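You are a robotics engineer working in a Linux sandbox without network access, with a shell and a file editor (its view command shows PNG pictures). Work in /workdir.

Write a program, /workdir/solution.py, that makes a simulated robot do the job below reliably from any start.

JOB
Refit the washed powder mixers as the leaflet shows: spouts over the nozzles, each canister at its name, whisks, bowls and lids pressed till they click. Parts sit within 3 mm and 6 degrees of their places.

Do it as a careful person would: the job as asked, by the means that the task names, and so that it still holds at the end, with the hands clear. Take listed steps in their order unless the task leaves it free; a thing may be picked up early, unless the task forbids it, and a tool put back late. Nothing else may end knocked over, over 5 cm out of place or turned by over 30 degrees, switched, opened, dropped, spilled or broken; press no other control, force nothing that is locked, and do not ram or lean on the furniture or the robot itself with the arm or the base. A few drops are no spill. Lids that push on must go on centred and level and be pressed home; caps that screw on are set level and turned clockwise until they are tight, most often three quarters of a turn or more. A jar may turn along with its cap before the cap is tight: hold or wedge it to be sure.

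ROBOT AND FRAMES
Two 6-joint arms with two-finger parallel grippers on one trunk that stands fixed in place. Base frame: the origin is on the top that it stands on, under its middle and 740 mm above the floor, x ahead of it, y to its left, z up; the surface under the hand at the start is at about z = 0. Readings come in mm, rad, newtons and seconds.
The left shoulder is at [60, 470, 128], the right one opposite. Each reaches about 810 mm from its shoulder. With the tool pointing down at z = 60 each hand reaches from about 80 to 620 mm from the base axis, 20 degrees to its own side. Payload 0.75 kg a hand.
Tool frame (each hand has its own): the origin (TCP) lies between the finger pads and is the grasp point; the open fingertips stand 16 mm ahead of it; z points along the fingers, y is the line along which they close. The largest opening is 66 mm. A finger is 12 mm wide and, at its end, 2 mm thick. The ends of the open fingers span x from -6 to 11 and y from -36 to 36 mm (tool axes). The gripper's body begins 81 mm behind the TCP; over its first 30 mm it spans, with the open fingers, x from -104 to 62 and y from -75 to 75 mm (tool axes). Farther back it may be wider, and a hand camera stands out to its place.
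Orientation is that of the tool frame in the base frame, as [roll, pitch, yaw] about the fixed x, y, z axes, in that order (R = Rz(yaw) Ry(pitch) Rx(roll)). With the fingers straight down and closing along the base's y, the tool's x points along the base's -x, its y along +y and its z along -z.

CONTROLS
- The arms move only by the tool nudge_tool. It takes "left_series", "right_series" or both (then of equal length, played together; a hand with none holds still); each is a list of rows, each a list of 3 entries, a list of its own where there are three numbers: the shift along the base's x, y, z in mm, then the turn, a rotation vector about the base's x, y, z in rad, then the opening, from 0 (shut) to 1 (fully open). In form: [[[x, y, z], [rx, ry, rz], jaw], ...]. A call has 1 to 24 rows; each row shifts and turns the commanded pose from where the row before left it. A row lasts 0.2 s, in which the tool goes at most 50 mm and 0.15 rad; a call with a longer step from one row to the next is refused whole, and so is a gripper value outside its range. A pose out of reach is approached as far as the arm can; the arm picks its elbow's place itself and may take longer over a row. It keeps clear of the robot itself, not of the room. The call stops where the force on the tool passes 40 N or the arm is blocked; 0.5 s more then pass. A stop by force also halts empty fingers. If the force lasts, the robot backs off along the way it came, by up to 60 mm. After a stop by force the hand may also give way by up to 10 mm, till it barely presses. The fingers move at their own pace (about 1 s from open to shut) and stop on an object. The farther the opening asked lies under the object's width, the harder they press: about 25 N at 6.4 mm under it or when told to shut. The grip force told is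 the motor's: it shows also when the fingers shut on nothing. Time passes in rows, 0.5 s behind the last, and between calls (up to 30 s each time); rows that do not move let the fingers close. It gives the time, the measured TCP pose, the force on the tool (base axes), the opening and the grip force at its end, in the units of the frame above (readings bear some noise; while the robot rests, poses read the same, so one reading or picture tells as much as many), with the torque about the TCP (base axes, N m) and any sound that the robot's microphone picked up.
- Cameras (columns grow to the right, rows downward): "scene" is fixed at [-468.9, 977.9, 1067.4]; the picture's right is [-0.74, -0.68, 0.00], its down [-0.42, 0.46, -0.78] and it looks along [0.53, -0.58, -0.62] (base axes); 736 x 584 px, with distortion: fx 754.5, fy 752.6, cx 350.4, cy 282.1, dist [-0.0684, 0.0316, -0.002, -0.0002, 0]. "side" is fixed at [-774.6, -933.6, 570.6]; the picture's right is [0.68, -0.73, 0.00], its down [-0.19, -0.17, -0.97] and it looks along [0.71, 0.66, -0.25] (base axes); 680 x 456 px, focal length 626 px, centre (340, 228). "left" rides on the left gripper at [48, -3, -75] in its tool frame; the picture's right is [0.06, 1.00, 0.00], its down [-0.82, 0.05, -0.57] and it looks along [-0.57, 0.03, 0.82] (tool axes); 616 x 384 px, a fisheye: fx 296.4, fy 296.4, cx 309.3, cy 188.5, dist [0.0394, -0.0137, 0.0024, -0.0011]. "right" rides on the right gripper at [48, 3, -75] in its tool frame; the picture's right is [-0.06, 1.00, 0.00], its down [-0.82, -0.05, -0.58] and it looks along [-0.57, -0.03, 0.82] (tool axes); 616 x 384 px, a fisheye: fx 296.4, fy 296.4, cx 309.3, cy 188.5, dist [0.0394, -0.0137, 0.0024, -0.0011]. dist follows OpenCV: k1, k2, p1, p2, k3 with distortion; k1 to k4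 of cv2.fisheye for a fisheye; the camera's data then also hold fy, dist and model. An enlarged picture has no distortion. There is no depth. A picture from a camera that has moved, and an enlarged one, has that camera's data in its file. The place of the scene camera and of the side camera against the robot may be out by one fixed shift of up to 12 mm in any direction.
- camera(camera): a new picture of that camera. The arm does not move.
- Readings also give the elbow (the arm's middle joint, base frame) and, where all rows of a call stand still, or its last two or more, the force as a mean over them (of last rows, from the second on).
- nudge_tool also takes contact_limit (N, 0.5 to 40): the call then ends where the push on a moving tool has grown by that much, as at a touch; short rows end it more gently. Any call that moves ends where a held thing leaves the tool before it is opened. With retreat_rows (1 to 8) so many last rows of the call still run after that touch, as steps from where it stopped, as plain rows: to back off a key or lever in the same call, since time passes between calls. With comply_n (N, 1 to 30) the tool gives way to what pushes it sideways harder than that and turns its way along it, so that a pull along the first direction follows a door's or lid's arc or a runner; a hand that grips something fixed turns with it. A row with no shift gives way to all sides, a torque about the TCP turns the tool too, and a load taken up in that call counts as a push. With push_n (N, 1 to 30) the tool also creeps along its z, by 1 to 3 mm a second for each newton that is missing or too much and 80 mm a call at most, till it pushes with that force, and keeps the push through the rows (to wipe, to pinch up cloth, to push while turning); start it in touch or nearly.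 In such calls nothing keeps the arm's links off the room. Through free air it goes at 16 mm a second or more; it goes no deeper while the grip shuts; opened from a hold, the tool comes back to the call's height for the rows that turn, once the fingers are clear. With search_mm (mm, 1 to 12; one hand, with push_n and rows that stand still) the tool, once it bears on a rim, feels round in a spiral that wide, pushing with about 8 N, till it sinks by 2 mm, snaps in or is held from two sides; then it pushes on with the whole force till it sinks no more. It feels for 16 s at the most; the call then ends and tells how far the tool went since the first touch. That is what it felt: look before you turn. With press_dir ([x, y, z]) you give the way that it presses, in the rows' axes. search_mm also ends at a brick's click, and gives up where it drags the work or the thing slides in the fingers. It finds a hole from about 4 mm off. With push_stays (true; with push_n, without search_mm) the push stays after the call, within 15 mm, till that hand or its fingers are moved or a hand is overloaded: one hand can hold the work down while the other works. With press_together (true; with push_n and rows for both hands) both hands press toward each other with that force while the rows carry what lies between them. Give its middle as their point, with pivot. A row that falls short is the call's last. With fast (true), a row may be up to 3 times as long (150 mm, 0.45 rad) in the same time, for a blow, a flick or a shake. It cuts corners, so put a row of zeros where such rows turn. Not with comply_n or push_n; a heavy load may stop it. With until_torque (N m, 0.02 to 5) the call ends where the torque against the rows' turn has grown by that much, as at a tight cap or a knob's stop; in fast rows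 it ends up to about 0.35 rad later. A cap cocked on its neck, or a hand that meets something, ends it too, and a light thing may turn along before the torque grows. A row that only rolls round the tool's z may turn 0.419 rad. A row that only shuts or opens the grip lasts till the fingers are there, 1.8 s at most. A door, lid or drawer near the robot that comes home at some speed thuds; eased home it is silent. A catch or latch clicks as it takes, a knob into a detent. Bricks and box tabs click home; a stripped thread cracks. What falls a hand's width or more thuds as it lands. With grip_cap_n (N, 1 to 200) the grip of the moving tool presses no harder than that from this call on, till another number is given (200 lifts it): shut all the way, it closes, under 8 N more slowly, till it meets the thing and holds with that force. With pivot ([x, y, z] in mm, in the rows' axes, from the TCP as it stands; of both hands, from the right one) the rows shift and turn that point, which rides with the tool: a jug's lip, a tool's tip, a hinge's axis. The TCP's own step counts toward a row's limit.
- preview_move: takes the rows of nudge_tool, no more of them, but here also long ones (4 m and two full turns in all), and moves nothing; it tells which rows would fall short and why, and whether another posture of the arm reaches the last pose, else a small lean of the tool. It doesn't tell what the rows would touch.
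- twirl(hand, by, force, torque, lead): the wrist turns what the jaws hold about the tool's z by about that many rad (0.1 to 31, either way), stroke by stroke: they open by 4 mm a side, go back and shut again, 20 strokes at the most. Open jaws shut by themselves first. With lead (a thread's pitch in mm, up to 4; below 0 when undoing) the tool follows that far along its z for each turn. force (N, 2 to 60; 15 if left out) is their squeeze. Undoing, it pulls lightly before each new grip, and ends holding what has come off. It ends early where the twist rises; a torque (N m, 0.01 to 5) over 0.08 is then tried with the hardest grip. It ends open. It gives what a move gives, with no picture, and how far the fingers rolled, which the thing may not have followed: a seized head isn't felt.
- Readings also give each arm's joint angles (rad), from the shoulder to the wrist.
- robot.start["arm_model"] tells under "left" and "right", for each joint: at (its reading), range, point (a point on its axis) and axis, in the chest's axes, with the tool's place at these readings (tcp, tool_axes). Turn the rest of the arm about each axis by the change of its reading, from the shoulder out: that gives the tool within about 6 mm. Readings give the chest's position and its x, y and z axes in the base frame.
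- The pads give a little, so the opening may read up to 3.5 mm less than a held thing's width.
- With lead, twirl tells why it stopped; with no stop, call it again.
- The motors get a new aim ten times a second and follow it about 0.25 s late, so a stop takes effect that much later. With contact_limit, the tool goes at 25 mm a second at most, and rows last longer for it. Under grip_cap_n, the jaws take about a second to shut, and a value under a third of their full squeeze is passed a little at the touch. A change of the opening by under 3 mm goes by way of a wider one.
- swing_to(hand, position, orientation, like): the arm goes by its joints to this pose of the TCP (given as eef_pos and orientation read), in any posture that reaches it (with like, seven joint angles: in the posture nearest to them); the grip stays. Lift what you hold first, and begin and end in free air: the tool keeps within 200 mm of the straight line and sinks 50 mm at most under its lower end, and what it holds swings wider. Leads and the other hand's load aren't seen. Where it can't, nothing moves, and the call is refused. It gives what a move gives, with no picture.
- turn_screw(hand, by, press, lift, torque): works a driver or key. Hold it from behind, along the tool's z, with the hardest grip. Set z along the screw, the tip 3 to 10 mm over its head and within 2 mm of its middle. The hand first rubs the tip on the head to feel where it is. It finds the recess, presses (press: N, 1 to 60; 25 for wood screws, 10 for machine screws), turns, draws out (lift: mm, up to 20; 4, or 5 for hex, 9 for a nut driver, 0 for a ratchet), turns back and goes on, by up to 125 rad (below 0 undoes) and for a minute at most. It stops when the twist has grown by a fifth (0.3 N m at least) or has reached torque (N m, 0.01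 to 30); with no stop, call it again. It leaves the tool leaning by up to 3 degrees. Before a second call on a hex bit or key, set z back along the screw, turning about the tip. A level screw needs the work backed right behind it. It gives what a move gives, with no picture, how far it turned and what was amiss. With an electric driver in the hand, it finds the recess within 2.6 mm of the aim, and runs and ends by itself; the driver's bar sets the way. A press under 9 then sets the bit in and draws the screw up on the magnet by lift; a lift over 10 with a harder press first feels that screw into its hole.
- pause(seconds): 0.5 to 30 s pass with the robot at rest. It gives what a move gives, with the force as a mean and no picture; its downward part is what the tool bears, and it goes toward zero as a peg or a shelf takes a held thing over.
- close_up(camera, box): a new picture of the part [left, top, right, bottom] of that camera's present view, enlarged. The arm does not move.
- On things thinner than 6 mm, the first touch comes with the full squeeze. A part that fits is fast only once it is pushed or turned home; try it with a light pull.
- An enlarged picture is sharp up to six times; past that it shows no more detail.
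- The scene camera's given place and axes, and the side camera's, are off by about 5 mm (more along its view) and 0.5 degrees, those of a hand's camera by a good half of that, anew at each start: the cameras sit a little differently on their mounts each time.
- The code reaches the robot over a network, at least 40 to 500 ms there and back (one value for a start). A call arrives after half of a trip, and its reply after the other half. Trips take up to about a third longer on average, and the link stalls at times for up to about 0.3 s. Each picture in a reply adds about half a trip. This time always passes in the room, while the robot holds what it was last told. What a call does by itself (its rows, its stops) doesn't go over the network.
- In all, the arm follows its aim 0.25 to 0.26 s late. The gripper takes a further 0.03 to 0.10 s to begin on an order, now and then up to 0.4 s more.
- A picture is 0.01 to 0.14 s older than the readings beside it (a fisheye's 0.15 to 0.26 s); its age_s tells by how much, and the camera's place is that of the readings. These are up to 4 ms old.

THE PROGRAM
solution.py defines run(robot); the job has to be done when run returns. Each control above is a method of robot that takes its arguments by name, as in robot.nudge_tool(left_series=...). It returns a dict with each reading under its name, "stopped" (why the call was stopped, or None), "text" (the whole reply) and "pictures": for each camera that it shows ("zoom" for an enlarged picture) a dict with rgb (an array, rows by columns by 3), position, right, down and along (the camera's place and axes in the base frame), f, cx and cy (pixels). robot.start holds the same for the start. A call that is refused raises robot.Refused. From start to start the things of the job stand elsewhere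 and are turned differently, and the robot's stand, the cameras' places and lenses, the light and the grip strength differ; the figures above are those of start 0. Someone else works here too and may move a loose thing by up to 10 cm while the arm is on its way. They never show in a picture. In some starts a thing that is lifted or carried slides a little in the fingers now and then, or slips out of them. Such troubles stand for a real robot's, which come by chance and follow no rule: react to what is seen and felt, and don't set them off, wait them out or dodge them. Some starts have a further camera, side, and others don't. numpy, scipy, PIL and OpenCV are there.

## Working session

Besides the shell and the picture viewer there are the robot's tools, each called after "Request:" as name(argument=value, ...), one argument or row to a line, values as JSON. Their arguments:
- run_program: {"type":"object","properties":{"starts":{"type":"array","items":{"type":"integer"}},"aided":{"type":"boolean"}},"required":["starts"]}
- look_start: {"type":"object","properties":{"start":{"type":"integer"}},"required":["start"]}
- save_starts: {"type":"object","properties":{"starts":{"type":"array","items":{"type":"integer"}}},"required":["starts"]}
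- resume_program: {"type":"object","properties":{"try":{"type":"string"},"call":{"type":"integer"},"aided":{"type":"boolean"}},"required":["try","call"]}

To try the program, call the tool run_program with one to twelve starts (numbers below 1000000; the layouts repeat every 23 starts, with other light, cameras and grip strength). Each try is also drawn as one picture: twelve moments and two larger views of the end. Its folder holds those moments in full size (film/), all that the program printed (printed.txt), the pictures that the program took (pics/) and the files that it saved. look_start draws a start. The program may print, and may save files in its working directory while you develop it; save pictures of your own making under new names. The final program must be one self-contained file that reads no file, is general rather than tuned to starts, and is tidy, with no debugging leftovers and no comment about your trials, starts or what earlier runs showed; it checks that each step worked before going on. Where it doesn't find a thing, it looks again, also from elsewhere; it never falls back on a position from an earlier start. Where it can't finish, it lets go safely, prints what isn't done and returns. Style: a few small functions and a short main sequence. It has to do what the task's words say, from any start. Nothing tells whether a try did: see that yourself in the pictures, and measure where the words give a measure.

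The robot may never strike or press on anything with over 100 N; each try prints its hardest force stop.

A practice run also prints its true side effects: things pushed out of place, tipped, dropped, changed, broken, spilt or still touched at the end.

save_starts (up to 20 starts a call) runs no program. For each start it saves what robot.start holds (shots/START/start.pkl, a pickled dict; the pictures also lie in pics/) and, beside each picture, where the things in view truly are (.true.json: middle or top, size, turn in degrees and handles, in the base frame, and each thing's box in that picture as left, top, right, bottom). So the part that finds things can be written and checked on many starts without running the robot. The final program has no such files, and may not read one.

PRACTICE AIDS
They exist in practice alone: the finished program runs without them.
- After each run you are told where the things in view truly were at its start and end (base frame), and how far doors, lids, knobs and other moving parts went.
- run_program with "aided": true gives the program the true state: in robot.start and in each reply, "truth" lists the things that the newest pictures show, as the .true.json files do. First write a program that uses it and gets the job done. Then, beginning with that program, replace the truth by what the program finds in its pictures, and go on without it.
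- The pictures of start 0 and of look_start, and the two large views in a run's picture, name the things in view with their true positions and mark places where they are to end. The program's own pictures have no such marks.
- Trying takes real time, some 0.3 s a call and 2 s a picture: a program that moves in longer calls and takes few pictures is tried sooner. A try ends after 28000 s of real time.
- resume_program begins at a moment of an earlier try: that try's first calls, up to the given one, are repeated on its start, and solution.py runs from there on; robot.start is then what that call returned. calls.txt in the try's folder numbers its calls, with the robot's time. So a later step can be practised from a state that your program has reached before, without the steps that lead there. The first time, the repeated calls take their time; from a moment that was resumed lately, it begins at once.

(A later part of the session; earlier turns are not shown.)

```bash
cd /workdir; python3 - <<'E'
import json,glob,pickle
for s in range(23):
    th={}
    for f in glob.glob(f'shots/{s}/pics/*.true.json'):
        for t in json.load(open(f))['things']:
            th[(t['name'],tuple(t['centre']))]=t
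    st=pickle.load(open(f'shots/{s}/start.pkl','rb'))
    print(s,len(th),list(st['pictures']),st['chest position'],st['chest axes'][0], st['pictures']['scene']['position'],st['pictures']['scene']['rgb'].shape,st['pictures']['left']['rgb'].shape,st['pictures']['left']['f'], st['left_eef_pos'],st['right_eef_pos'])
    print('   ',' | '.join(f"{k[0].split()[-1] if 'canister'!=k[0].split()[-1] else k[0].split()[0]} {int(k[1][0])},{int(k[1][1])},{int(k[1][2])} y{int(t['yaw'])}"+(f" t{t['tilt']}" if t['tilt'] else '') for k,t in sorted(th.items())))
E
```

```text
0 15 ['scene', 'right', 'left', 'side'] [0.1, -0.0, 128.0] [1.0, 0.0004, 0.0] [-468.9  977.9 1067.4] (584, 736, 3) (384, 616, 3) 296.4 [274.9, 91.3, 292.8] [306.8, -176.3, 293.2]
    seal 230,326,5 y-166 | seal 393,256,5 y-44 | lid 465,366,14 y-19 | lid 523,-195,14 y130 | cocoa 352,473,50 y10 | nozzle 77,-49,17 y-94 | nozzle 246,-175,25 y-91 | matcha 310,-399,50 y59 | bowl 351,-116,31 y145 | bowl 366,-252,31 y-87 | stand 246,-148,11 y-91 | trap 56,228,10 y138 | trap 176,75,10 y144 | wheel 246,227,13 y52 | wheel 523,226,13 y165
1 15 ['scene', 'right', 'left', 'side'] [0.2, 0.0, 128.0] [1.0, 0.0004, 0.0] [ 599.  -854.2  719.5] (584, 736, 3) (384, 616, 3) 296.4 [299.8, 469.8, 323.8] [273.1, -226.2, 317.4]
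    seal 294,315,5 y-62 | seal 436,223,5 y85 | lid 535,109,14 y-173 | lid 575,-120,14 y-42 | cocoa 442,425,50 y-176 | nozzle 235,-189,25 y-167 | nozzle 327,-162,21 y-81 | matcha 330,-487,50 y-122 | bowl 345,-357,31 y-88 | bowl 366,-243,31 y-78 | stand 213,-182,11 y-79 | trap 64,172,10 y67 | trap 514,278,10 y89 | wheel 324,120,13 y-131 | wheel 552,8,13 y84
2 15 ['scene', 'right', 'left', 'side'] [0.0, -0.1, 128.0] [1.0, 0.0, 0.0] [-174.6  847.9 1301.7] (584, 736, 3) (384, 616, 3) 296.4 [277.1, 83.8, 292.4] [301.6, -184.8, 314.4]
    seal 119,31,5 y50 | seal 227,317,5 y-112 | lid 370,246,14 y-2 | lid 540,-137,14 y-9 | cocoa 376,432,50 y59 | nozzle 149,-200,25 y-99 | nozzle 202,-65,17 y-50 | matcha 263,-412,50 y-56 | bowl 274,-158,31 y-131 | bowl 382,-111,31 y-11 | stand 153,-174,11 y-99 | trap 222,410,10 y-175 | trap 583,98,10 y-92 | wheel 59,306,13 y-174 | wheel 121,-64,13 y-37
3 15 ['scene', 'right', 'left', 'side'] [0.1, -0.0, 127.9] [1.0, 0.0004, 0.0] [138.7 730.1 913.4] (584, 736, 3) (384, 616, 3) 296.4 [300.1, 469.5, 324.2] [298.3, -458.8, 363.8]
    seal 100,-110,5 y89 | seal 245,328,5 y-108 | lid 443,225,14 y159 | lid 554,-229,14 y-11 | cocoa 419,393,50 y-117 | nozzle 84,-221,17 y-133 | nozzle 101,-108,14 y-14 t64 | matcha 326,-449,50 y116 | bowl 364,-189,31 y105 | bowl 371,-320,31 y-76 | stand 255,-215,11 y-90 | trap 201,130,10 y133 | trap 548,5,10 y177 | wheel 234,-64,13 y120 | wheel 265,420,13 y-54
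4 15 ['scene', 'right', 'left', 'side'] [-0.1, 0.1, 127.9] [1.0, 0.0, 0.0] [ 494.  1111.4 1041.4] (584, 736, 3) (384, 616, 3) 296.4 [263.6, 118.7, 292.7] [267.2, -109.6, 292.6]
    seal 229,270,5 y104 | seal 359,192,5 y-161 | lid 463,240,14 y175 | lid 557,-113,14 y-48 | cocoa 215,474,50 y178 | nozzle 117,-135,25 y119 | nozzle 243,-238,17 y56 | matcha 461,-354,50 y-142 | bowl 297,-91,31 y-103 | bowl 359,-207,31 y-104 | stand 101,-97,11 y-87 | trap 20,135,10 y95 | trap 347,271,10 y-99 | wheel 155,49,13 y48 | wheel 401,389,13 y142
5 15 ['scene', 'right', 'left', 'side'] [0.1, 0.2, 128.2] [1.0, 0.0, 0.0] [ -50.8  771.3 1275.9] (584, 736, 3) (384, 616, 3) 296.4 [300.7, 470.1, 344.4] [296.6, -296.0, 350.2]
    seal 318,231,5 y41 | seal 495,343,5 y-144 | lid 510,145,14 y-160 | lid 583,-155,14 y-170 | cocoa 448,465,50 y113 | nozzle 66,-88,17 y-29 | nozzle 198,-115,17 y-137 | matcha 362,-488,50 y-164 | bowl 357,-303,31 y-72 | bowl 369,-192,31 y-76 | stand 255,-215,11 y-90 | trap 408,214,10 y-113 | trap 579,-44,10 y169 | wheel 186,135,13 y142 | wheel 192,68,13 y3
6 15 ['scene', 'right', 'left', 'side'] [-0.1, -0.0, 127.9] [1.0, 0.0004, 0.0] [ 644.7 1033.8 1154.3] (584, 736, 3) (384, 616, 3) 296.4 [280.9, 68.7, 292.4] [259.1, -128.4, 292.7]
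    seal 217,39,5 y93 | seal 284,232,5 y-94 | lid 373,380,14 y-91 | lid 552,-37,14 y-15 | cocoa 237,495,50 y3 | nozzle 107,-182,17 y-7 | nozzle 120,-138,17 y-43 | matcha 351,-394,50 y-96 | bowl 327,-270,31 y-83 | bowl 355,-140,31 y104 | stand 255,-165,11 y-90 | trap 507,379,10 y107 | trap 548,103,10 y-172 | wheel 188,104,13 y-99 | wheel 359,260,13 y108
7 15 ['scene', 'right', 'left', 'side'] [0.1, 0.0, 127.9] [1.0, 0.0, 0.0] [319.4 956.5 754.8] (584, 736, 3) (384, 616, 3) 296.4 [281.1, 66.9, 291.6] [276.6, -220.2, 294.5]
    seal 126,87,5 y-163 | seal 362,226,5 y129 | lid 474,194,14 y-171 | lid 546,-112,14 y142 | cocoa 421,424,50 y123 | nozzle 111,-215,17 y-95 | nozzle 117,-87,25 y17 | matcha 367,-354,50 y-89 | bowl 262,-132,31 y-94 | bowl 333,-241,31 y-112 | stand 111,-86,11 y-59 | trap 158,192,10 y92 | trap 253,225,10 y45 | wheel 218,435,13 y109 | wheel 535,17,13 y159
8 15 ['scene', 'right', 'left', 'side'] [0.0, 0.1, 127.9] [1.0, 0.0004, 0.0] [-345.2  821.7 1005.4] (584, 736, 3) (384, 616, 3) 296.4 [276.9, 82.3, 292.3] [268.8, -104.8, 292.4]
    seal 335,375,5 y35 | seal 578,67,5 y-177 | lid 505,239,14 y-1 | lid 590,-43,14 y34 | cocoa 333,456,50 y-92 | nozzle 125,-209,17 y-148 | nozzle 201,-85,17 y-171 | matcha 394,-412,50 y74 | bowl 359,-174,31 y179 | bowl 403,-301,31 y-96 | stand 255,-215,11 y-90 | trap 204,80,10 y-175 | trap 465,383,10 y3 | wheel 295,165,13 y-164 | wheel 362,228,13 y137
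9 16 ['scene', 'right', 'left', 'side'] [0.0, 0.2, 128.0] [1.0, 0.0004, 0.0] [-446.5  645.2 1195.7] (584, 736, 3) (384, 616, 3) 296.4 [396.1, 469.6, 286.7] [336.6, -390.0, 294.2]
    seal 144,3,5 y-54 | seal 224,75,5 y-152 | lid 514,217,14 y8 | lid 529,-262,14 y-100 | cocoa 377,387,50 y-108 | nozzle 186,-130,25 y134 | nozzle 216,-312,17 y43 | matcha 276,-463,50 y96 | bowl 319,-287,31 y-78 | bowl 350,-190,31 y-84 | leaflet 679,331,133 y-87 | stand 165,-166,11 y-85 | trap 353,200,10 y-35 | trap 622,-28,10 y-144 | wheel 220,322,13 y122 | wheel 228,-54,13 y77
10 16 ['scene', 'right', 'left', 'side'] [-0.1, -0.1, 128.0] [1.0, 0.0004, 0.0] [-149.5  404.6 1046.3] (584, 736, 3) (384, 616, 3) 296.4 [300.5, 469.2, 345.0] [260.4, -328.6, 350.5]
    seal 113,-6,5 y-138 | seal 360,157,5 y90 | lid 466,142,14 y-3 | lid 589,-166,14 y-77 | cocoa 187,245,50 y-58 | nozzle 195,-176,17 y46 | nozzle 248,-246,17 y-139 | matcha 309,-500,50 y62 | bowl 337,-337,31 y-94 | bowl 338,-239,31 y-90 | leaflet 629,295,133 y-90 | stand 205,-265,11 y-90 | trap 190,374,10 y71 | trap 440,248,10 y-87 | wheel 124,-132,13 y52 | wheel 488,341,13 y-8
11 16 ['scene', 'right', 'left', 'side'] [0.0, -0.0, 128.1] [1.0, 0.0004, 0.0] [-183.1  616.5 1339.2] (584, 736, 3) (384, 616, 3) 296.4 [396.2, 468.7, 286.8] [298.8, -189.1, 293.3]
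    seal 179,84,5 y106 | seal 194,10,5 y-2 | lid 501,214,14 y-6 | lid 609,-144,14 y89 | cocoa 306,426,50 y-23 | nozzle 142,-196,17 y-90 | nozzle 267,-265,25 y-17 | matcha 294,-445,50 y-145 | bowl 375,-157,31 y-157 | bowl 388,-296,31 y-115 | leaflet 682,328,133 y-90 | stand 264,-216,11 y-83 | trap 330,203,10 y112 | trap 503,372,10 y177 | wheel 169,-85,13 y9 | wheel 419,322,13 y-137
12 15 ['scene', 'right', 'left', 'side'] [0.0, -0.1, 127.9] [1.0, 0.0, 0.0] [-222.3  772.5 1315.6] (584, 736, 3) (384, 616, 3) 296.4 [280.2, 72.9, 292.0] [261.2, -122.2, 293.1]
    seal 118,234,5 y49 | seal 229,73,5 y-113 | lid 519,293,14 y6 | lid 544,-232,14 y-161 | cocoa 362,497,50 y113 | nozzle 125,-163,17 y165 | nozzle 203,-83,17 y-169 | matcha 282,-362,50 y125 | bowl 365,-233,31 y-84 | bowl 408,-132,31 y-54 | stand 255,-165,11 y-90 | trap 199,-13,10 y31 | trap 212,436,10 y-172 | wheel 158,141,13 y147 | wheel 440,217,13 y157
13 15 ['scene', 'right', 'left', 'side'] [-0.1, -0.0, 128.0] [1.0, 0.0004, 0.0] [-159.2  727.4  826.8] (584, 736, 3) (384, 616, 3) 296.4 [284.3, 51.2, 291.6] [301.7, -185.1, 293.5]
    seal 118,-143,5 y119 | seal 121,111,5 y3 | lid 446,309,14 y13 | lid 542,-50,14 y92 | cocoa 297,373,50 y82 | nozzle 219,-92,17 y162 | nozzle 244,-173,25 y85 | matcha 452,-311,50 y0 | bowl 342,-113,31 y65 | bowl 347,-214,31 y-100 | stand 238,-178,11 y-87 | trap 202,495,10 y145 | trap 262,258,10 y-96 | wheel 45,334,13 y108 | wheel 185,119,13 y115
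14 15 ['scene', 'right', 'left', 'side'] [-0.0, 0.0, 128.0] [1.0, 0.0, 0.0] [ 390.8 -921.5 1222.2] (584, 736, 3) (384, 616, 3) 296.4 [272.1, 98.7, 292.5] [396.5, -470.3, 283.5]
    seal 216,254,5 y-176 | seal 277,226,5 y-173 | lid 431,227,14 y98 | lid 496,-123,14 y0 | cocoa 253,416,50 y175 | nozzle 162,-64,17 y9 | nozzle 183,-257,17 y13 | matcha 194,-380,50 y-19 | bowl 330,-115,31 y103 | bowl 344,-251,31 y-83 | stand 205,-165,11 y-90 | trap 351,383,10 y-108 | trap 469,388,10 y-93 | wheel 38,203,13 y-145 | wheel 470,15,13 y124
15 16 ['scene', 'right', 'left', 'side'] [0.0, -0.0, 128.0] [1.0, 0.0004, 0.0] [-266.5  547.2 1265.5] (584, 736, 3) (384, 616, 3) 296.4 [396.0, 472.0, 286.8] [307.7, -283.5, 294.2]
    seal 134,97,5 y16 | seal 371,264,5 y102 | lid 422,127,14 y112 | lid 473,-273,14 y88 | cocoa 198,357,50 y159 | nozzle 152,-270,17 y-85 | nozzle 181,-125,17 y14 | matcha 315,-469,50 y-112 | bowl 298,-223,31 y113 | bowl 303,-352,31 y-66 | leaflet 611,245,133 y-91 | stand 205,-265,11 y-90 | trap 265,141,10 y177 | trap 516,-78,10 y7 | wheel 457,335,13 y29 | wheel 470,282,13 y-13
16 15 ['scene', 'right', 'left', 'side'] [-0.1, -0.2, 127.8] [1.0, 0.0, 0.0] [-284.4  729.  1334.5] (584, 736, 3) (384, 616, 3) 296.4 [279.9, 72.5, 291.8] [291.9, -200.2, 321.6]
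    seal 198,38,5 y-113 | seal 405,311,5 y152 | lid 471,407,14 y58 | lid 565,-133,14 y-80 | cocoa 302,509,50 y136 | nozzle 233,-276,10 y-137 t80 | nozzle 242,-78,10 y77 t80 | matcha 311,-376,50 y-1 | bowl 347,-112,31 y-165 | bowl 429,-267,31 y-79 | stand 224,-205,11 y-76 | trap 104,107,10 y179 | trap 572,35,10 y146 | wheel 283,302,13 y148 | wheel 416,214,13 y85
17 15 ['scene', 'right', 'left', 'side'] [0.1, 0.1, 128.1] [1.0, 0.0, 0.0] [-182.1  424.3 1006.1] (584, 736, 3) (384, 616, 3) 296.4 [300.5, 469.9, 323.9] [300.3, -471.1, 323.9]
    seal 98,-47,5 y-4 | seal 171,-15,5 y101 | lid 376,246,14 y-23 | lid 527,-282,14 y-24 | cocoa 159,318,50 y-153 | nozzle 141,-200,17 y-121 | nozzle 189,-205,17 y151 | matcha 262,-547,50 y102 | bowl 254,-370,31 y-85 | bowl 301,-235,31 y-78 | stand 205,-265,11 y-90 | trap 160,69,10 y-122 | trap 316,128,10 y153 | wheel 229,172,13 y170 | wheel 410,128,13 y-111
18 15 ['scene', 'right', 'left', 'side'] [0.1, 0.1, 127.9] [1.0, 0.0004, 0.0] [-366.3  790.8 1031. ] (584, 736, 3) (384, 616, 3) 296.4 [284.0, 55.0, 291.9] [305.7, -177.6, 315.5]
    seal 160,252,5 y-82 | seal 254,173,5 y-82 | lid 400,265,14 y122 | lid 630,-117,14 y-75 | cocoa 338,458,50 y141 | nozzle 99,-188,17 y63 | nozzle 146,-76,17 y165 | matcha 364,-404,50 y99 | bowl 367,-192,31 y-76 | bowl 370,-298,31 y-93 | stand 255,-215,11 y-90 | trap 157,151,10 y-66 | trap 275,298,10 y32 | wheel 210,-79,13 y39 | wheel 517,342,13 y-60
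19 16 ['scene', 'right', 'left', 'side'] [0.1, 0.0, 127.9] [1.0, 0.0004, 0.0] [-330.3  628.5 1268.4] (584, 736, 3) (384, 616, 3) 296.4 [396.0, 468.9, 288.3] [321.8, -267.5, 294.2]
    seal 109,232,5 y-132 | seal 242,168,5 y76 | lid 449,368,14 y-160 | lid 539,-224,14 y-34 | cocoa 282,463,50 y-46 | nozzle 159,-159,17 y47 | nozzle 259,-115,17 y79 | matcha 362,-449,50 y77 | bowl 351,-302,31 y-166 | bowl 363,-196,31 y-82 | leaflet 679,345,133 y-90 | stand 255,-215,11 y-90 | trap 268,271,10 y24 | trap 563,-14,10 y-157 | wheel 153,103,13 y-8 | wheel 529,126,13 y144
20 15 ['scene', 'right', 'left', 'side'] [-0.0, 0.0, 127.9] [1.0, 0.0, 0.0] [-703.4 1054.9 1346.7] (584, 736, 3) (384, 616, 3) 296.4 [282.4, 63.7, 291.9] [294.2, -196.4, 294.1]
    seal 113,204,5 y21 | seal 136,51,5 y-114 | lid 421,277,14 y26 | lid 568,-172,14 y-98 | cocoa 409,449,50 y180 | nozzle 176,-57,17 y-36 | nozzle 223,-258,25 y8 | matcha 352,-393,50 y-49 | bowl 328,-260,31 y-100 | bowl 332,-132,31 y47 | stand 201,-217,11 y-81 | trap 209,221,10 y117 | trap 268,345,10 y-62 | wheel 305,457,13 y96 | wheel 468,164,13 y-105
21 16 ['scene', 'right', 'left', 'side'] [0.1, -0.2, 128.1] [1.0, 0.0, 0.0] [-228.2  535.3 1028. ] (584, 736, 3) (384, 616, 3) 296.4 [300.2, 470.1, 324.1] [307.7, -324.6, 320.7]
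    seal 82,-31,5 y8 | seal 143,187,5 y137 | lid 443,336,14 y-36 | lid 464,-162,14 y-137 | cocoa 412,527,50 y-128 | nozzle 74,-108,17 y-79 | nozzle 156,-109,17 y110 | matcha 370,-370,50 y87 | bowl 302,-273,31 y-180 | bowl 319,-135,31 y171 | leaflet 629,395,133 y-90 | stand 205,-165,11 y-90 | trap 22,260,10 y-88 | trap 536,16,10 y-41 | wheel 153,32,13 y-117 | wheel 481,114,13 y64
22 15 ['scene', 'right', 'left', 'side'] [-0.3, 0.1, 127.8] [1.0, 0.0004, 0.0] [-581.4  961.7 1453. ] (584, 736, 3) (384, 616, 3) 296.4 [274.5, 91.0, 292.8] [303.0, -182.6, 293.2]
    seal 122,125,5 y50 | seal 326,386,5 y119 | lid 441,297,14 y6 | lid 556,37,14 y145 | cocoa 311,514,50 y-89 | nozzle 142,-50,25 y97 | nozzle 200,-80,17 y-49 | matcha 251,-369,50 y-62 | bowl 265,-211,31 y-105 | bowl 381,-125,31 y-22 | stand 124,-41,11 y-108 | trap 319,252,10 y-57 | trap 503,155,10 y-68 | wheel 137,268,13 y-68 | wheel 143,194,13 y139
```

View /workdir/pics/sheet1.png

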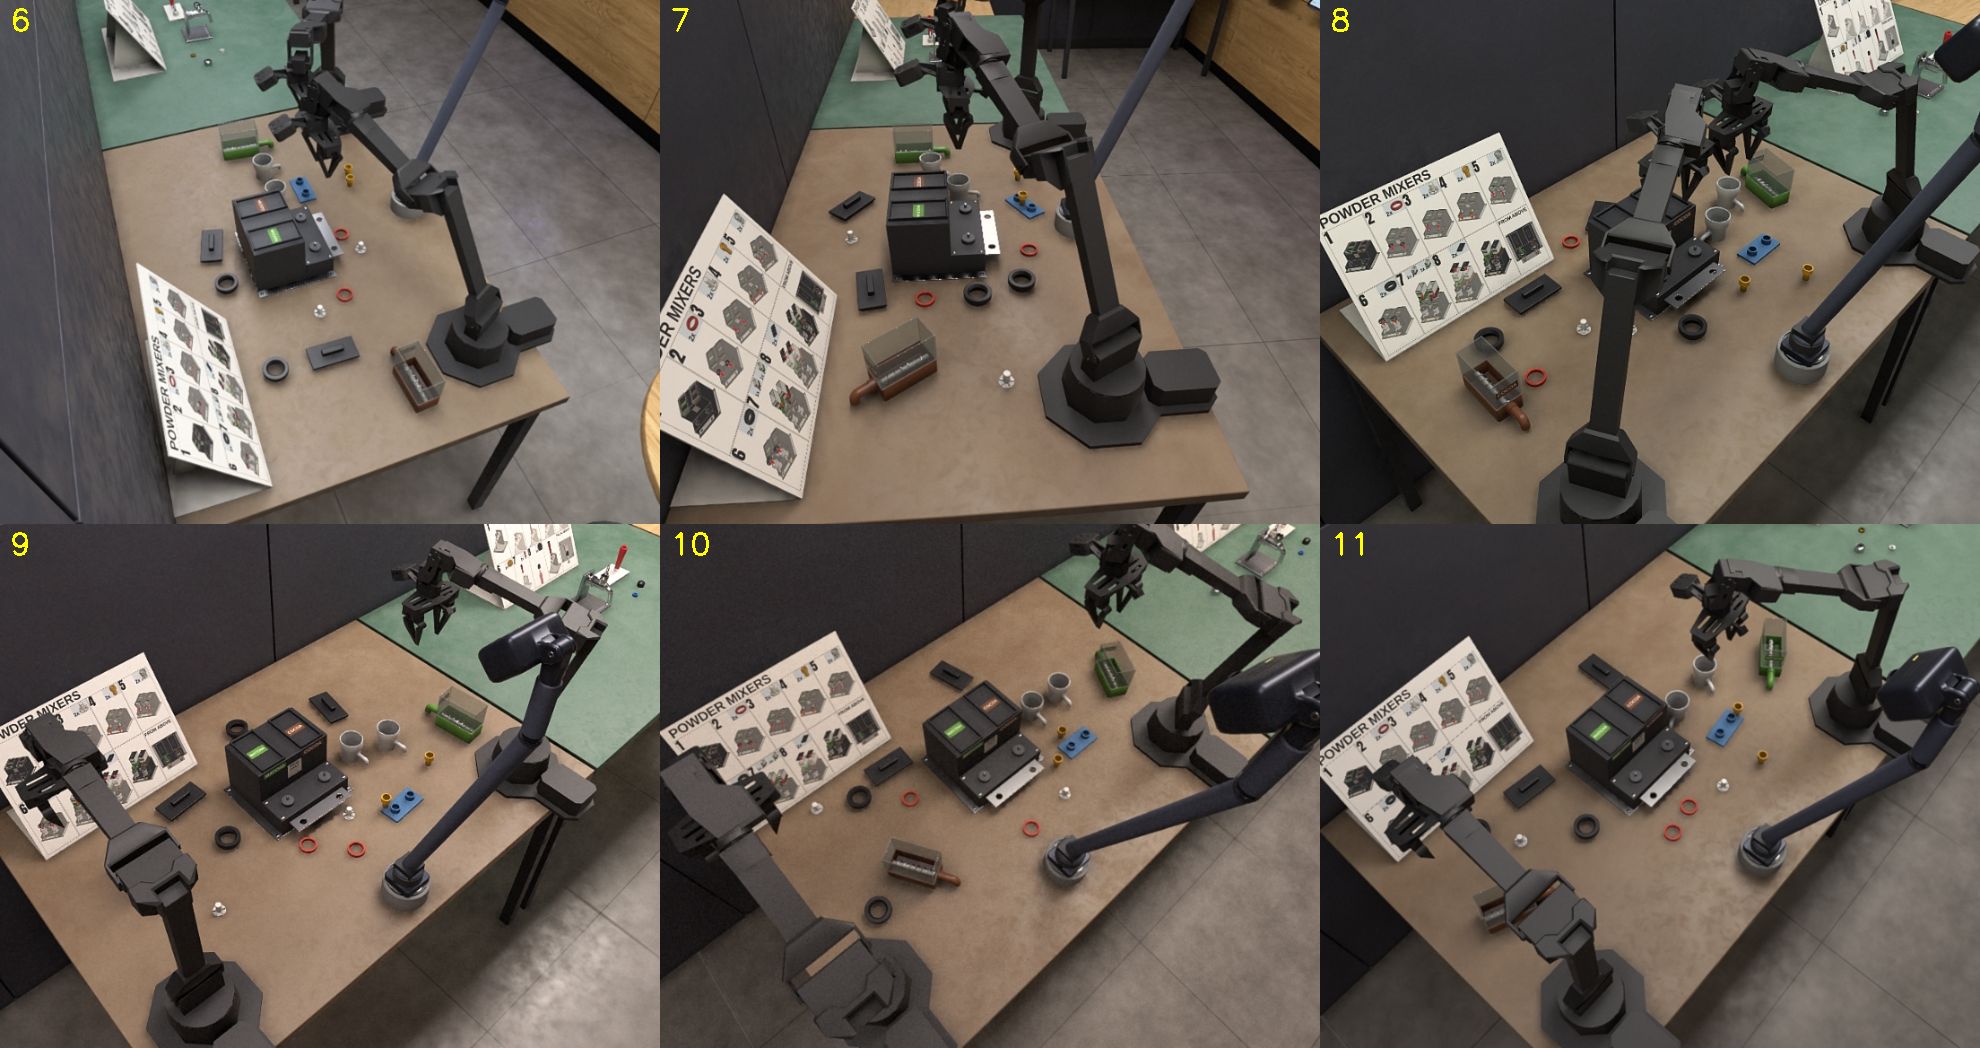

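View /workdir/pics/sheet2.png

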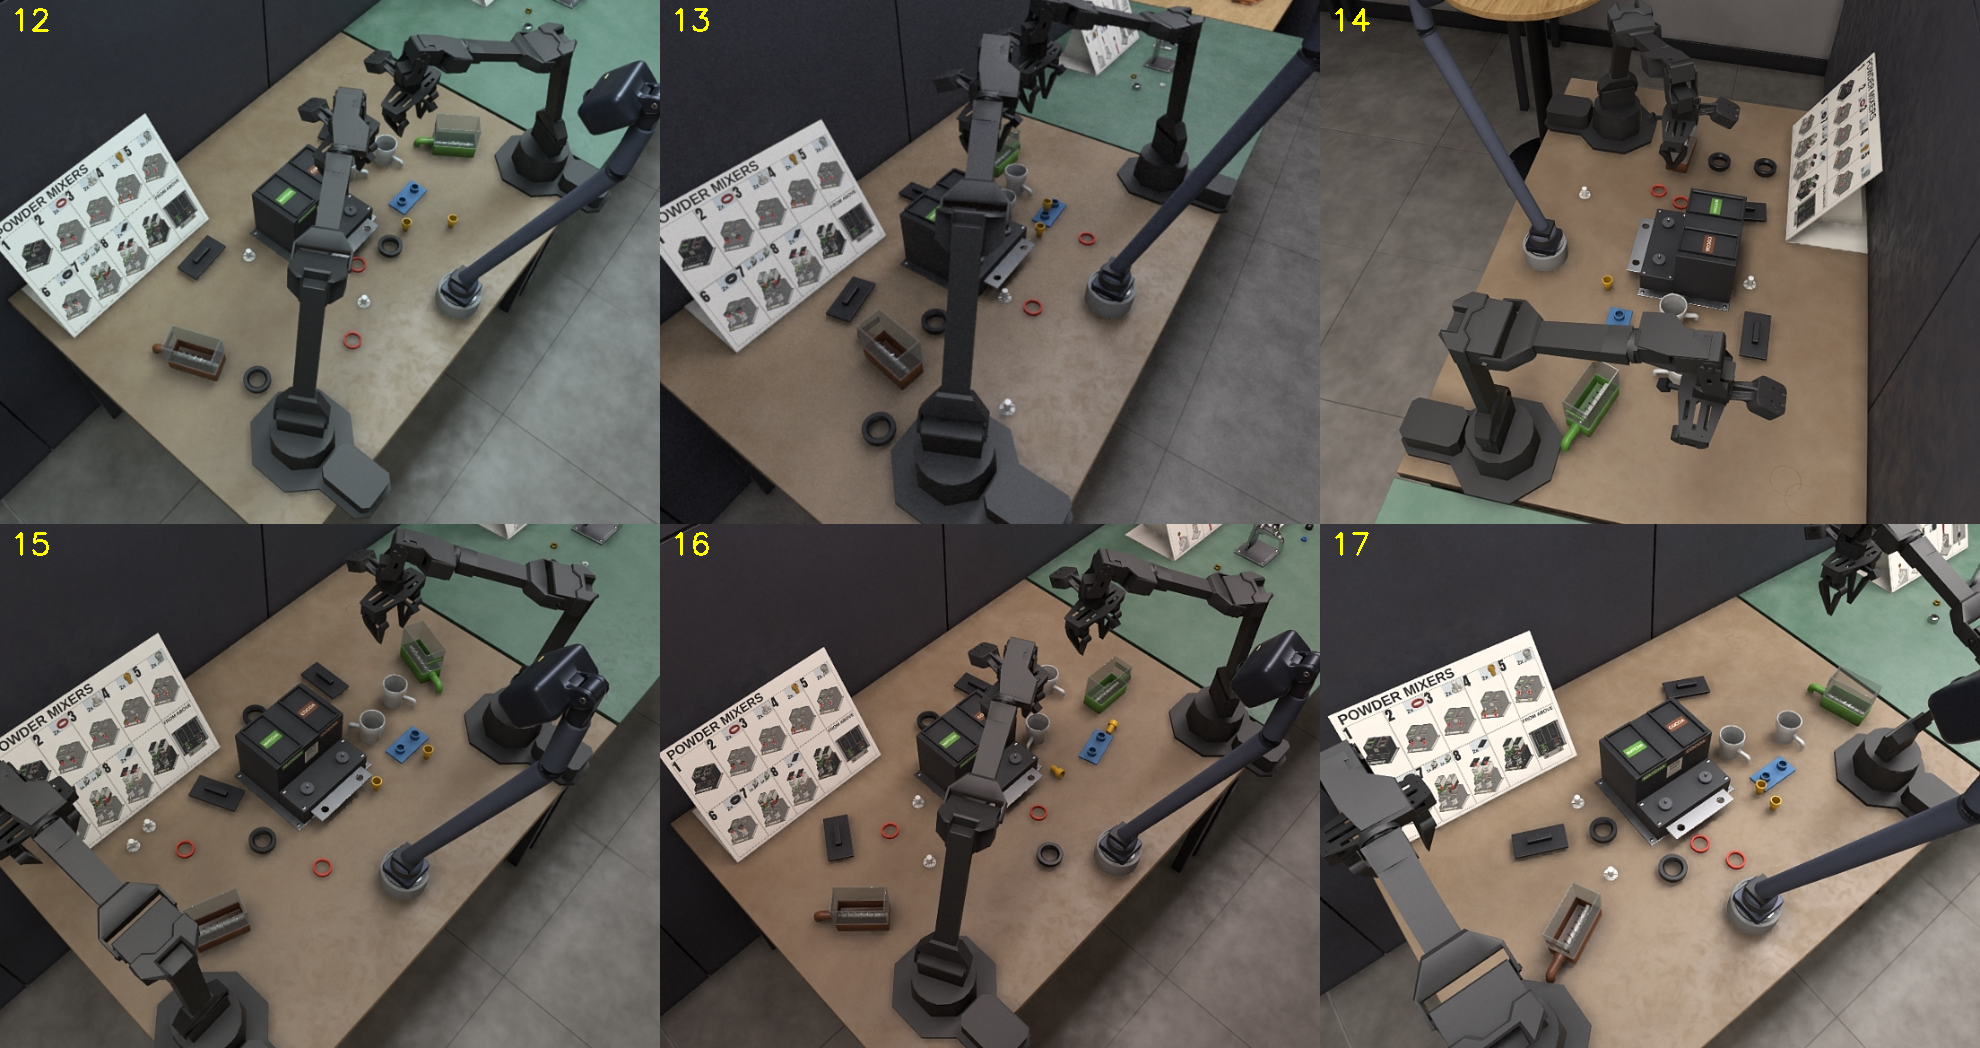

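View /workdir/pics/sheet3.png

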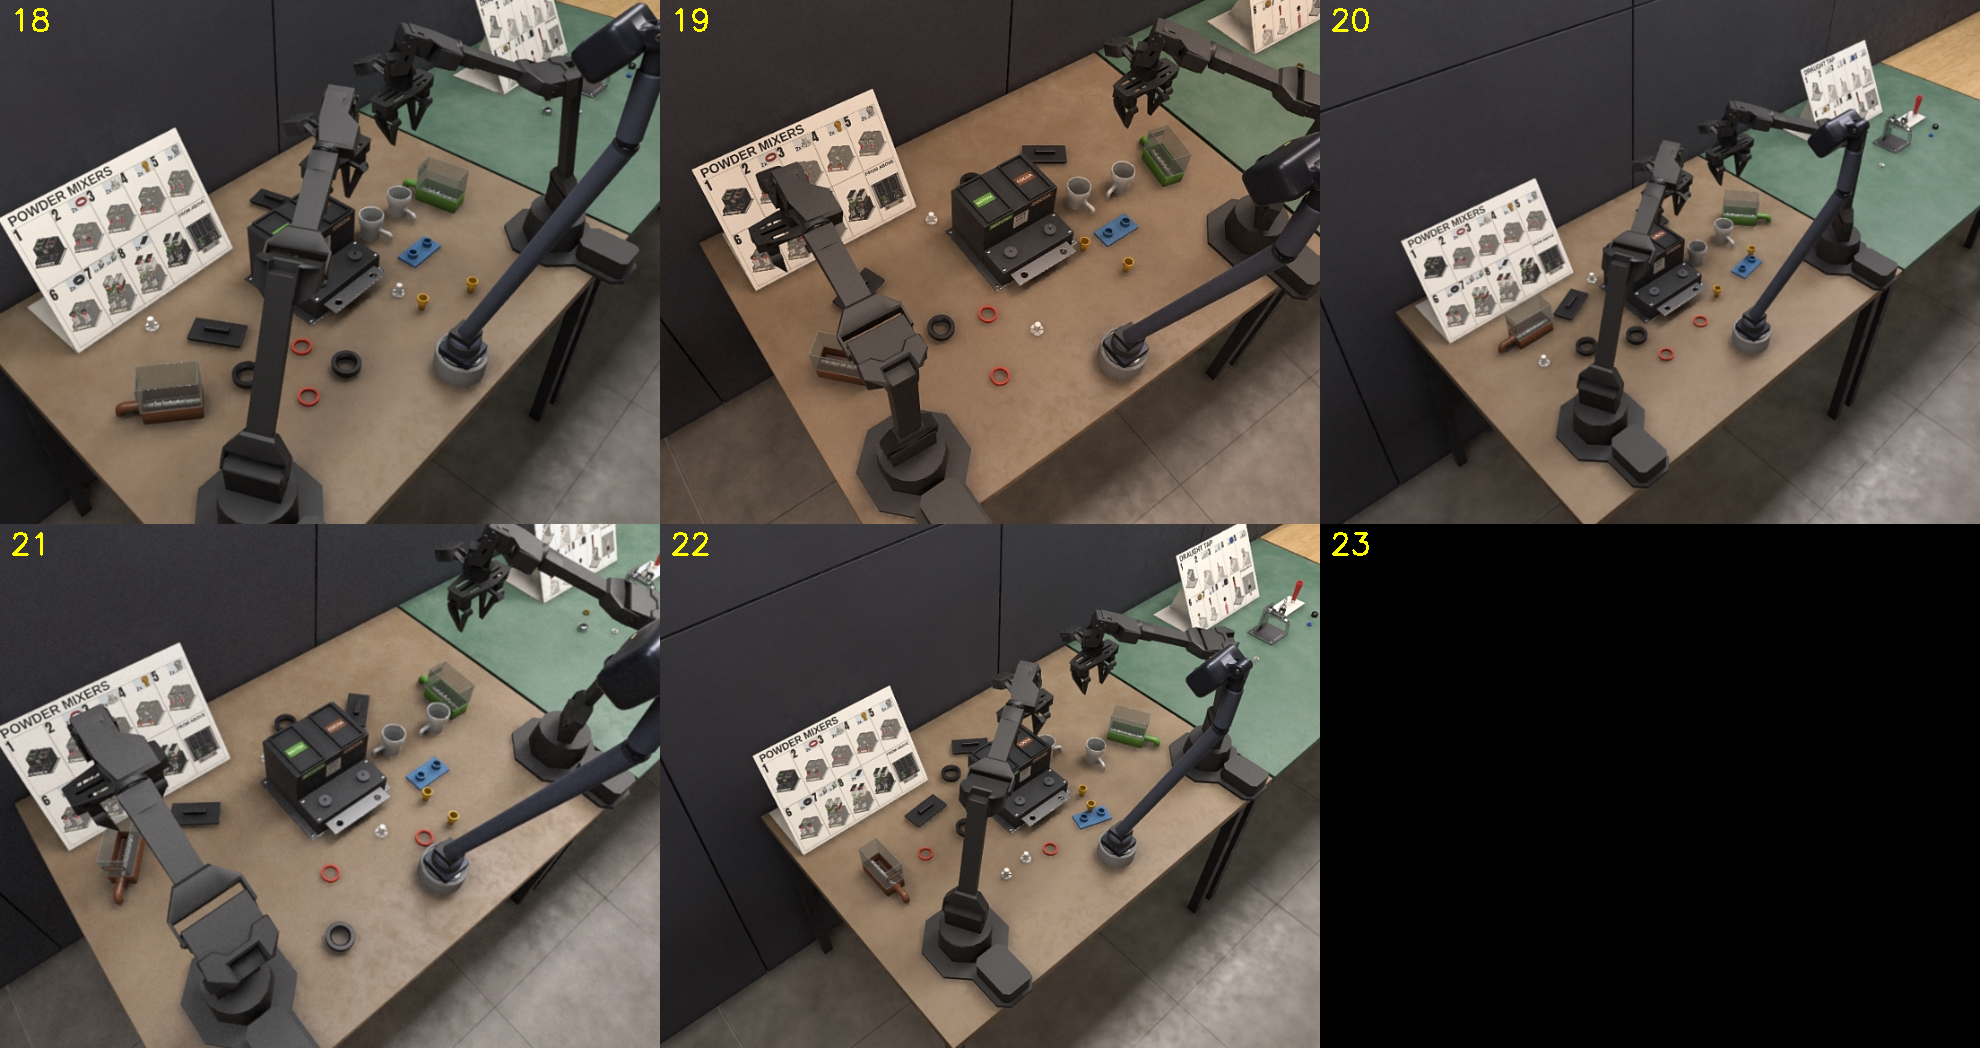

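```bash
cd /workdir; cat > solution.py <<'E'
import os,time,sys
import numpy as np
def run(robot):
    print(os.getcwd(), os.listdir('.'), os.path.exists('/workdir/shots'), sys.version, os.cpu_count())
    print([a for a in dir(robot) if not a.startswith('_')])
    def call(name,**k):
        t=time.time()
        r=getattr(robot,name)(**k)
        print('>>',name,'%.2fs'%(time.time()-t),list(r.get('pictures',{})), [k for k in r if k not in robot.start])
        return r
    r=call('nudge_tool',right_series=[[[0,-30,0],[0,0,0],1]]*5)
    print(r['text'])
    r=call('nudge_tool',left_series=[[[10,0,-10],[0,0,0],1]]*6)
    print(r['text'])
    r=call('pause',seconds=1)
    print(r['text'])
    r=call('camera',camera='left')
    print(r['text'])
    r=call('close_up',camera='left',box=[150,0,450,200])
    for d in [1,1,1,1,1,-1,-1,-1,-1,-1,-1,3,3,-3,-3]:
        r=call('nudge_tool',left_series=[[[d,0,0],[0,0,0],1]])
        print(d,r['time'],r['left_eef_pos'],r['left_orientation'],r['left_contact_force'],r['left_joint angles'])
    r=call('preview_move',left_series=[[[0,-500,0],[0,0,0],1]])
    print(r['text'])
    r=call('swing_to',hand='left',position=[300,100,250],orientation=[3.1416,0,3.1416])
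    print(r['text'])
E
```

```text
(no output)
```

Request:
run_program(
  starts=[0],
)

```text
start 0: the program ran to its end; ended at 24 s after 22 calls; force stops 0; side effects: none; picture: runs/004_start0/film.png
truly, at the start (base frame, mm): bowl seal middle [393.0, 256.0, 5.0], turned -44.0 degrees; drink nozzle middle [77.0, -49.0, 17.0], turned -94.0 degrees; steam trap middle [176.0, 75.0, 10.0], turned 144.0 degrees; matcha canister middle [310.0, -399.0, 50.0], turned 59.0 degrees; bowl seal middle [230.0, 326.0, 5.0], turned -166.0 degrees; drink nozzle middle [246.0, -175.0, 25.0], turned -91.0 degrees; steam trap middle [56.0, 228.0, 10.0], turned 138.0 degrees; cocoa canister middle [352.0, 473.0, 50.0], turned 10.0 degrees; whisk wheel middle [246.0, 227.0, 13.0], turned 52.0 degrees; mixer bowl middle [351.0, -116.0, 31.0], turned 145.0 degrees; canister lid middle [523.0, -195.0, 14.0], turned 130.0 degrees; whisk wheel middle [523.0, 226.0, 13.0], turned 165.0 degrees; mixer bowl middle [366.0, -252.0, 31.0], turned -87.0 degrees; canister lid middle [465.0, 366.0, 14.0], turned -19.0 degrees; nozzle stand middle [246.0, -148.0, 11.0], turned -91.0 degrees
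truly, at the end (base frame, mm): bowl seal middle [393.0, 256.0, 5.0], turned -44.0 degrees; drink nozzle middle [77.0, -49.0, 17.0], turned -94.0 degrees; steam trap middle [176.0, 75.0, 10.0], turned 144.0 degrees; matcha canister middle [310.0, -399.0, 50.0], turned 59.0 degrees; bowl seal middle [230.0, 326.0, 5.0], turned -166.0 degrees; drink nozzle middle [246.0, -175.0, 25.0], turned -91.0 degrees; steam trap middle [56.0, 228.0, 10.0], turned 138.0 degrees; cocoa canister middle [352.0, 473.0, 50.0], turned 10.0 degrees; whisk wheel middle [246.0, 227.0, 13.0], turned 52.0 degrees; mixer bowl middle [351.0, -116.0, 31.0], turned 145.0 degrees; canister lid middle [523.0, -195.0, 14.0], turned 130.0 degrees; whisk wheel middle [523.0, 226.0, 13.0], turned 165.0 degrees; mixer bowl middle [366.0, -252.0, 31.0], turned -87.0 degrees; canister lid middle [465.0, 366.0, 14.0], turned -19.0 degrees; nozzle stand middle [246.0, -148.0, 11.0], turned -91.0 degrees
2, 2.3] [0.939, 0.422, 0.0, 0.962, 0.003, 1.775, 0.93]
>> nudge_tool 0.81s [] ["left joints allow a turn about the tool's z of"]
-1 15.0 [336.3, 91.4, 233.2] [3.129, -0.012, 3.133] [1.1, -1.8, 1.8] [0.939, 0.422, 0.0, 0.962, 0.003, 1.775, 0.93]
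>> nudge_tool 0.60s [] ["left joints allow a turn about the tool's z of"]
-1 16.0 [336.3, 91.7, 232.6] [3.129, -0.012, 3.133] [1.5, -3.5, 2.5] [0.939, 0.422, 0.0, 0.965, 0.003, 1.773, 0.93]
>> nudge_tool 0.99s [] ["left joints allow a turn about the tool's z of"]
-1 17.1 [336.0, 92.2, 231.2] [3.126, -0.014, 3.133] [3.0, -4.3, 2.7] [0.939, 0.422, 0.0, 0.97, 0.003, 1.772, 0.93]
>> nudge_tool 0.58s [] ["left joints allow a turn about the tool's z of"]
-1 18.1 [335.9, 92.2, 231.1] [3.126, -0.014, 3.134] [4.2, -3.7, 2.4] [0.939, 0.422, 0.0, 0.97, 0.003, 1.772, 0.932]
>> nudge_tool 0.95s [] ["left joints allow a turn about the tool's z of"]
3 19.1 [335.7, 92.4, 231.1] [3.124, -0.016, 3.134] [-2.0, 1.9, -2.2] [0.939, 0.422, 0.0, 0.97, 0.002, 1.773, 0.932]
>> nudge_tool 0.76s [] ["left joints allow a turn about the tool's z of"]
3 20.2 [336.1, 91.7, 232.8] [3.126, -0.014, 3.133] [-5.0, 5.9, -3.0] [0.939, 0.424, 0.0, 0.962, 0.002, 1.777, 0.93]
>> nudge_tool 0.90s [] ["left joints allow a turn about the tool's z of"]
-3 21.2 [336.2, 91.7, 232.8] [3.127, -0.014, 3.133] [0.8, -0.7, 0.3] [0.939, 0.424, 0.0, 0.962, 0.002, 1.777, 0.93]
>> nudge_tool 1.37s [] ["left joints allow a turn about the tool's z of"]
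-3 22.3 [335.9, 91.8, 229.3] [3.122, -0.016, 3.133] [3.6, -4.7, 2.3] [0.939, 0.424, 0.0, 0.974, 0.002, 1.77, 0.93]
>> preview_move 0.42s [] ['left hand would fall short']
left hand would fall short: row 1 (row 1: the arm is stretched; short by 436.0 mm and 0.0 rad; no clear posture reaches the last pose from here)
>> swing_to 0.85s [] []
time: 23.8
left_eef_pos: [302.7, 97.7, 236.5]
left_orientation: [3.116, -0.017, 3.14]
left_contact_force: [4.7, -6.1, 2.3]
left_moment: [0.05, 0.05, -0.04]
left_finger_gap: 66.1
left_grip_force: 0.1
left_joint angles: [0.993, 0.332, 0.0, 1.093, 0.002, 1.751, 0.99]
left_elbow: [144.0, 341.1, 392.1]
right_eef_pos: [307.6, -326.0, 294.9]
right_orientation: [-3.131, -0.019, -3.138]
right_contact_force: [0.2, 0.7, 0.5]
right_moment: [-0.01, -0.01, -0.07]
right_finger_gap: 66.1
right_grip_force: 0.1
right_joint angles: [0.527, -0.204, 0.0, 1.571, 0.002, 1.798, 0.522]
right_elbow: [58.0, -471.0, 434.0]
chest position: [0.1, -0.0, 128.0]
chest axes: [[1.0, 0.0, 0.0], [0.0, 1.0, 0.0], [0.0, 0.0, 1.0]]
```

```bash
cd /workdir; grep -v "^right_\|chest" runs/004_start0/printed.txt | head -75 | cut -c1-400; ls runs/004_start0/pics
```

```text
/workdir/runs/004_start0 ['.link', 'solution.py', 'printed.txt', 'pics'] True 3.13.15 (main, Aug  5 2026, 12:25:43) [GCC 15.3.0] 2
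['Refused', 'start']
>> nudge_tool 2.08s [] ["right joints allow a turn about the tool's z of"]
time: 1.7
left_eef_pos: [274.9, 90.4, 292.8]
left_orientation: [3.128, -0.01, 3.136]
left_contact_force: [0.7, -2.8, 1.0]
left_moment: [0.07, -0.02, 0.04]
left_finger_gap: 66.1
left_grip_force: 0.1
left_joint angles: [1.054, 0.346, 0.0, 0.878, 0.003, 1.936, 1.049]
left_elbow: [138.1, 332.9, 389.9]
right joints allow a turn about the tool's z of: [2.443, -3.491]
>> nudge_tool 2.35s [] ["left joints allow a turn about the tool's z of"]
time: 3.8
left_eef_pos: [331.8, 91.5, 238.0]
left_orientation: [3.136, -0.007, 3.135]
left_contact_force: [0.0, -0.3, 2.6]
left_moment: [0.06, 0.06, 0.03]
left_finger_gap: 66.1
left_grip_force: 0.1
left_joint angles: [0.946, 0.407, 0.0, 0.972, 0.003, 1.772, 0.939]
left_elbow: [161.0, 328.8, 380.3]
left joints allow a turn about the tool's z of: [3.84, -2.094]
>> pause 1.86s [] ['left_mean force', 'right_mean force']
time: 5.6
left_eef_pos: [332.0, 91.6, 237.5]
left_orientation: [3.136, -0.007, 3.135]
left_contact_force: [0.1, -1.2, 1.8]
left_mean force: [0.03, -0.53, 1.77]
left_moment: [0.04, 0.07, 0.06]
left_finger_gap: 66.1
left_grip_force: 0.0
left_joint angles: [0.946, 0.407, 0.0, 0.972, 0.003, 1.772, 0.939]
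left_elbow: [161.0, 328.8, 380.3]
>> camera 1.63s ['left'] ['taken']
taken
>> close_up 1.53s ['zoom'] ['1.63 times; it has an f, cx and cy of its own']
>> nudge_tool 1.35s [] ["left joints allow a turn about the tool's z of"]
1 7.7 [332.2, 91.4, 236.0] [3.133, -0.009, 3.133] [-2.6, 3.5, -0.3] [0.946, 0.41, 0.0, 0.974, 0.003, 1.772, 0.937]
>> nudge_tool 1.13s [] ["left joints allow a turn about the tool's z of"]
1 8.7 [333.1, 91.9, 235.6] [3.133, -0.009, 3.133] [-3.3, 3.3, 0.0] [0.944, 0.41, 0.0, 0.972, 0.003, 1.772, 0.935]
>> nudge_tool 0.83s [] ["left joints allow a turn about the tool's z of"]
1 9.7 [334.0, 92.2, 233.5] [3.128, -0.012, 3.133] [-4.2, 5.6, -3.1] [0.942, 0.415, 0.0, 0.972, 0.003, 1.773, 0.934]
>> nudge_tool 0.78s [] ["left joints allow a turn about the tool's z of"]
1 10.8 [334.8, 91.5, 232.9] [3.128, -0.014, 3.133] [-4.7, 5.8, -3.1] [0.942, 0.421, 0.0, 0.965, 0.003, 1.775, 0.932]
>> nudge_tool 1.06s [] ["left joints allow a turn about the tool's z of"]
1 11.8 [335.8, 91.8, 233.3] [3.128, -0.014, 3.133] [-4.0, 5.9, -2.9] [0.939, 0.422, 0.0, 0.962, 0.003, 1.778, 0.93]
>> nudge_tool 0.84s [] ["left joints allow a turn about the tool's z of"]
-1 12.9 [335.9, 91.8, 233.4] [3.128, -0.014, 3.133] [-3.0, 4.2, -2.3] [0.939, 0.422, 0.0, 0.962, 0.003, 1.778, 0.93]
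>> nudge_tool 0.81s [] ["left joints allow a turn about the tool's z of"]
-1 13.9 [336.3, 91.4, 233.3] [3.129, -0.012, 3.133] [1.6, -2.2, 2.3] [0.939, 0.422, 0.0, 0.962, 0.003, 1.775, 0.93]
>> nudge_tool 0.81s [] ["left joints allow a turn about the tool's z of"]
-1 15.0 [336.3, 91.4, 233.2] [3.129, -0.012, 3.133] [1.1, -1.8, 1.8] [0.939, 0.422, 0.0, 0.962, 0.003, 1.775, 0.93]
>> nudge_tool 0.60s [] ["left joints allow a turn about the tool's z of"]
-1 16.0 [336.3, 91.7, 232.6] [3.129, -0.012, 3.133] [1.5, -3.5, 2.5] [0.939, 0.422, 0.0, 0.965, 0.003, 1.773, 0.93]
>> nudge_tool 0.99s [] ["left joints allow a turn about the tool's z of"]
-1 17.1 [336.0, 92.2, 231.2] [3.126, -0.014, 3.133] [3.0, -4.3, 2.7] [0.939, 0.422, 0.0, 0.97, 0.003, 1.772, 0.93]
>> nudge_tool 0.58s [] ["left joints allow a turn about the tool's z of"]
-1 18.1 [335.9, 92.2, 231.1] [3.126, -0.014, 3.134] [4.2, -3.7, 2.4] [0.939, 0.422, 0.0, 0.97, 0.003, 1.772, 0.932]
>> nudge_tool 0.95s [] ["left joints allow a turn about the tool's z of"]
3 19.1 [335.7, 92.4, 231.1] [3.124, -0.016, 3.134] [-2.0, 1.9, -2.2] [0.939, 0.422, 0.0, 0.97, 0.002, 1.773, 0.932]
>> nudge_tool 0.76s [] ["left joints allow a turn about the tool's z of"]
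3 20.2 [336.1, 91.7, 232.8] [3.126, -0.014, 3.133] [-5.0, 5.9, -3.0] [0.939, 0.424, 0.0, 0.962, 0.002, 1.777, 0.93]
>> nudge_tool 0.90s [] ["left joints allow a turn about the tool's z of"]
-3 21.2 [336.2, 91.7, 232.8] [3.127, -0.014, 3.133] [0.8, -0.7, 0.3] [0.939, 0.424, 0.0, 0.962, 0.002, 1.777, 0.93]
>> nudge_tool 1.37s [] ["left joints allow a turn about the tool's z of"]
-3 22.3 [335.9, 91.8, 229.3] [3.122, -0.016, 3.133] [3.6, -4.7, 2.3] [0.939, 0.424, 0.0, 0.974, 0.002, 1.77, 0.93]
>> preview_move 0.42s [] ['left hand would fall short']
left hand would fall short: row 1 (row 1: the arm is stretched; short by 436.0 mm and 0.0 rad; no clear posture reaches the last pose from here)
>> swing_to 0.85s [] []
time: 23.8
left_eef_pos: [302.7, 97.7, 236.5]
left_orientation: [3.116, -0.017, 3.14]
left_contact_force: [4.7, -6.1, 2.3]
000_left.json
000_left.png
000_right.json
000_right.png
000_scene.json
000_scene.png
000_side.json
000_side.png
005_left.json
005_left.png
006_zoom.json
006_zoom.png
```

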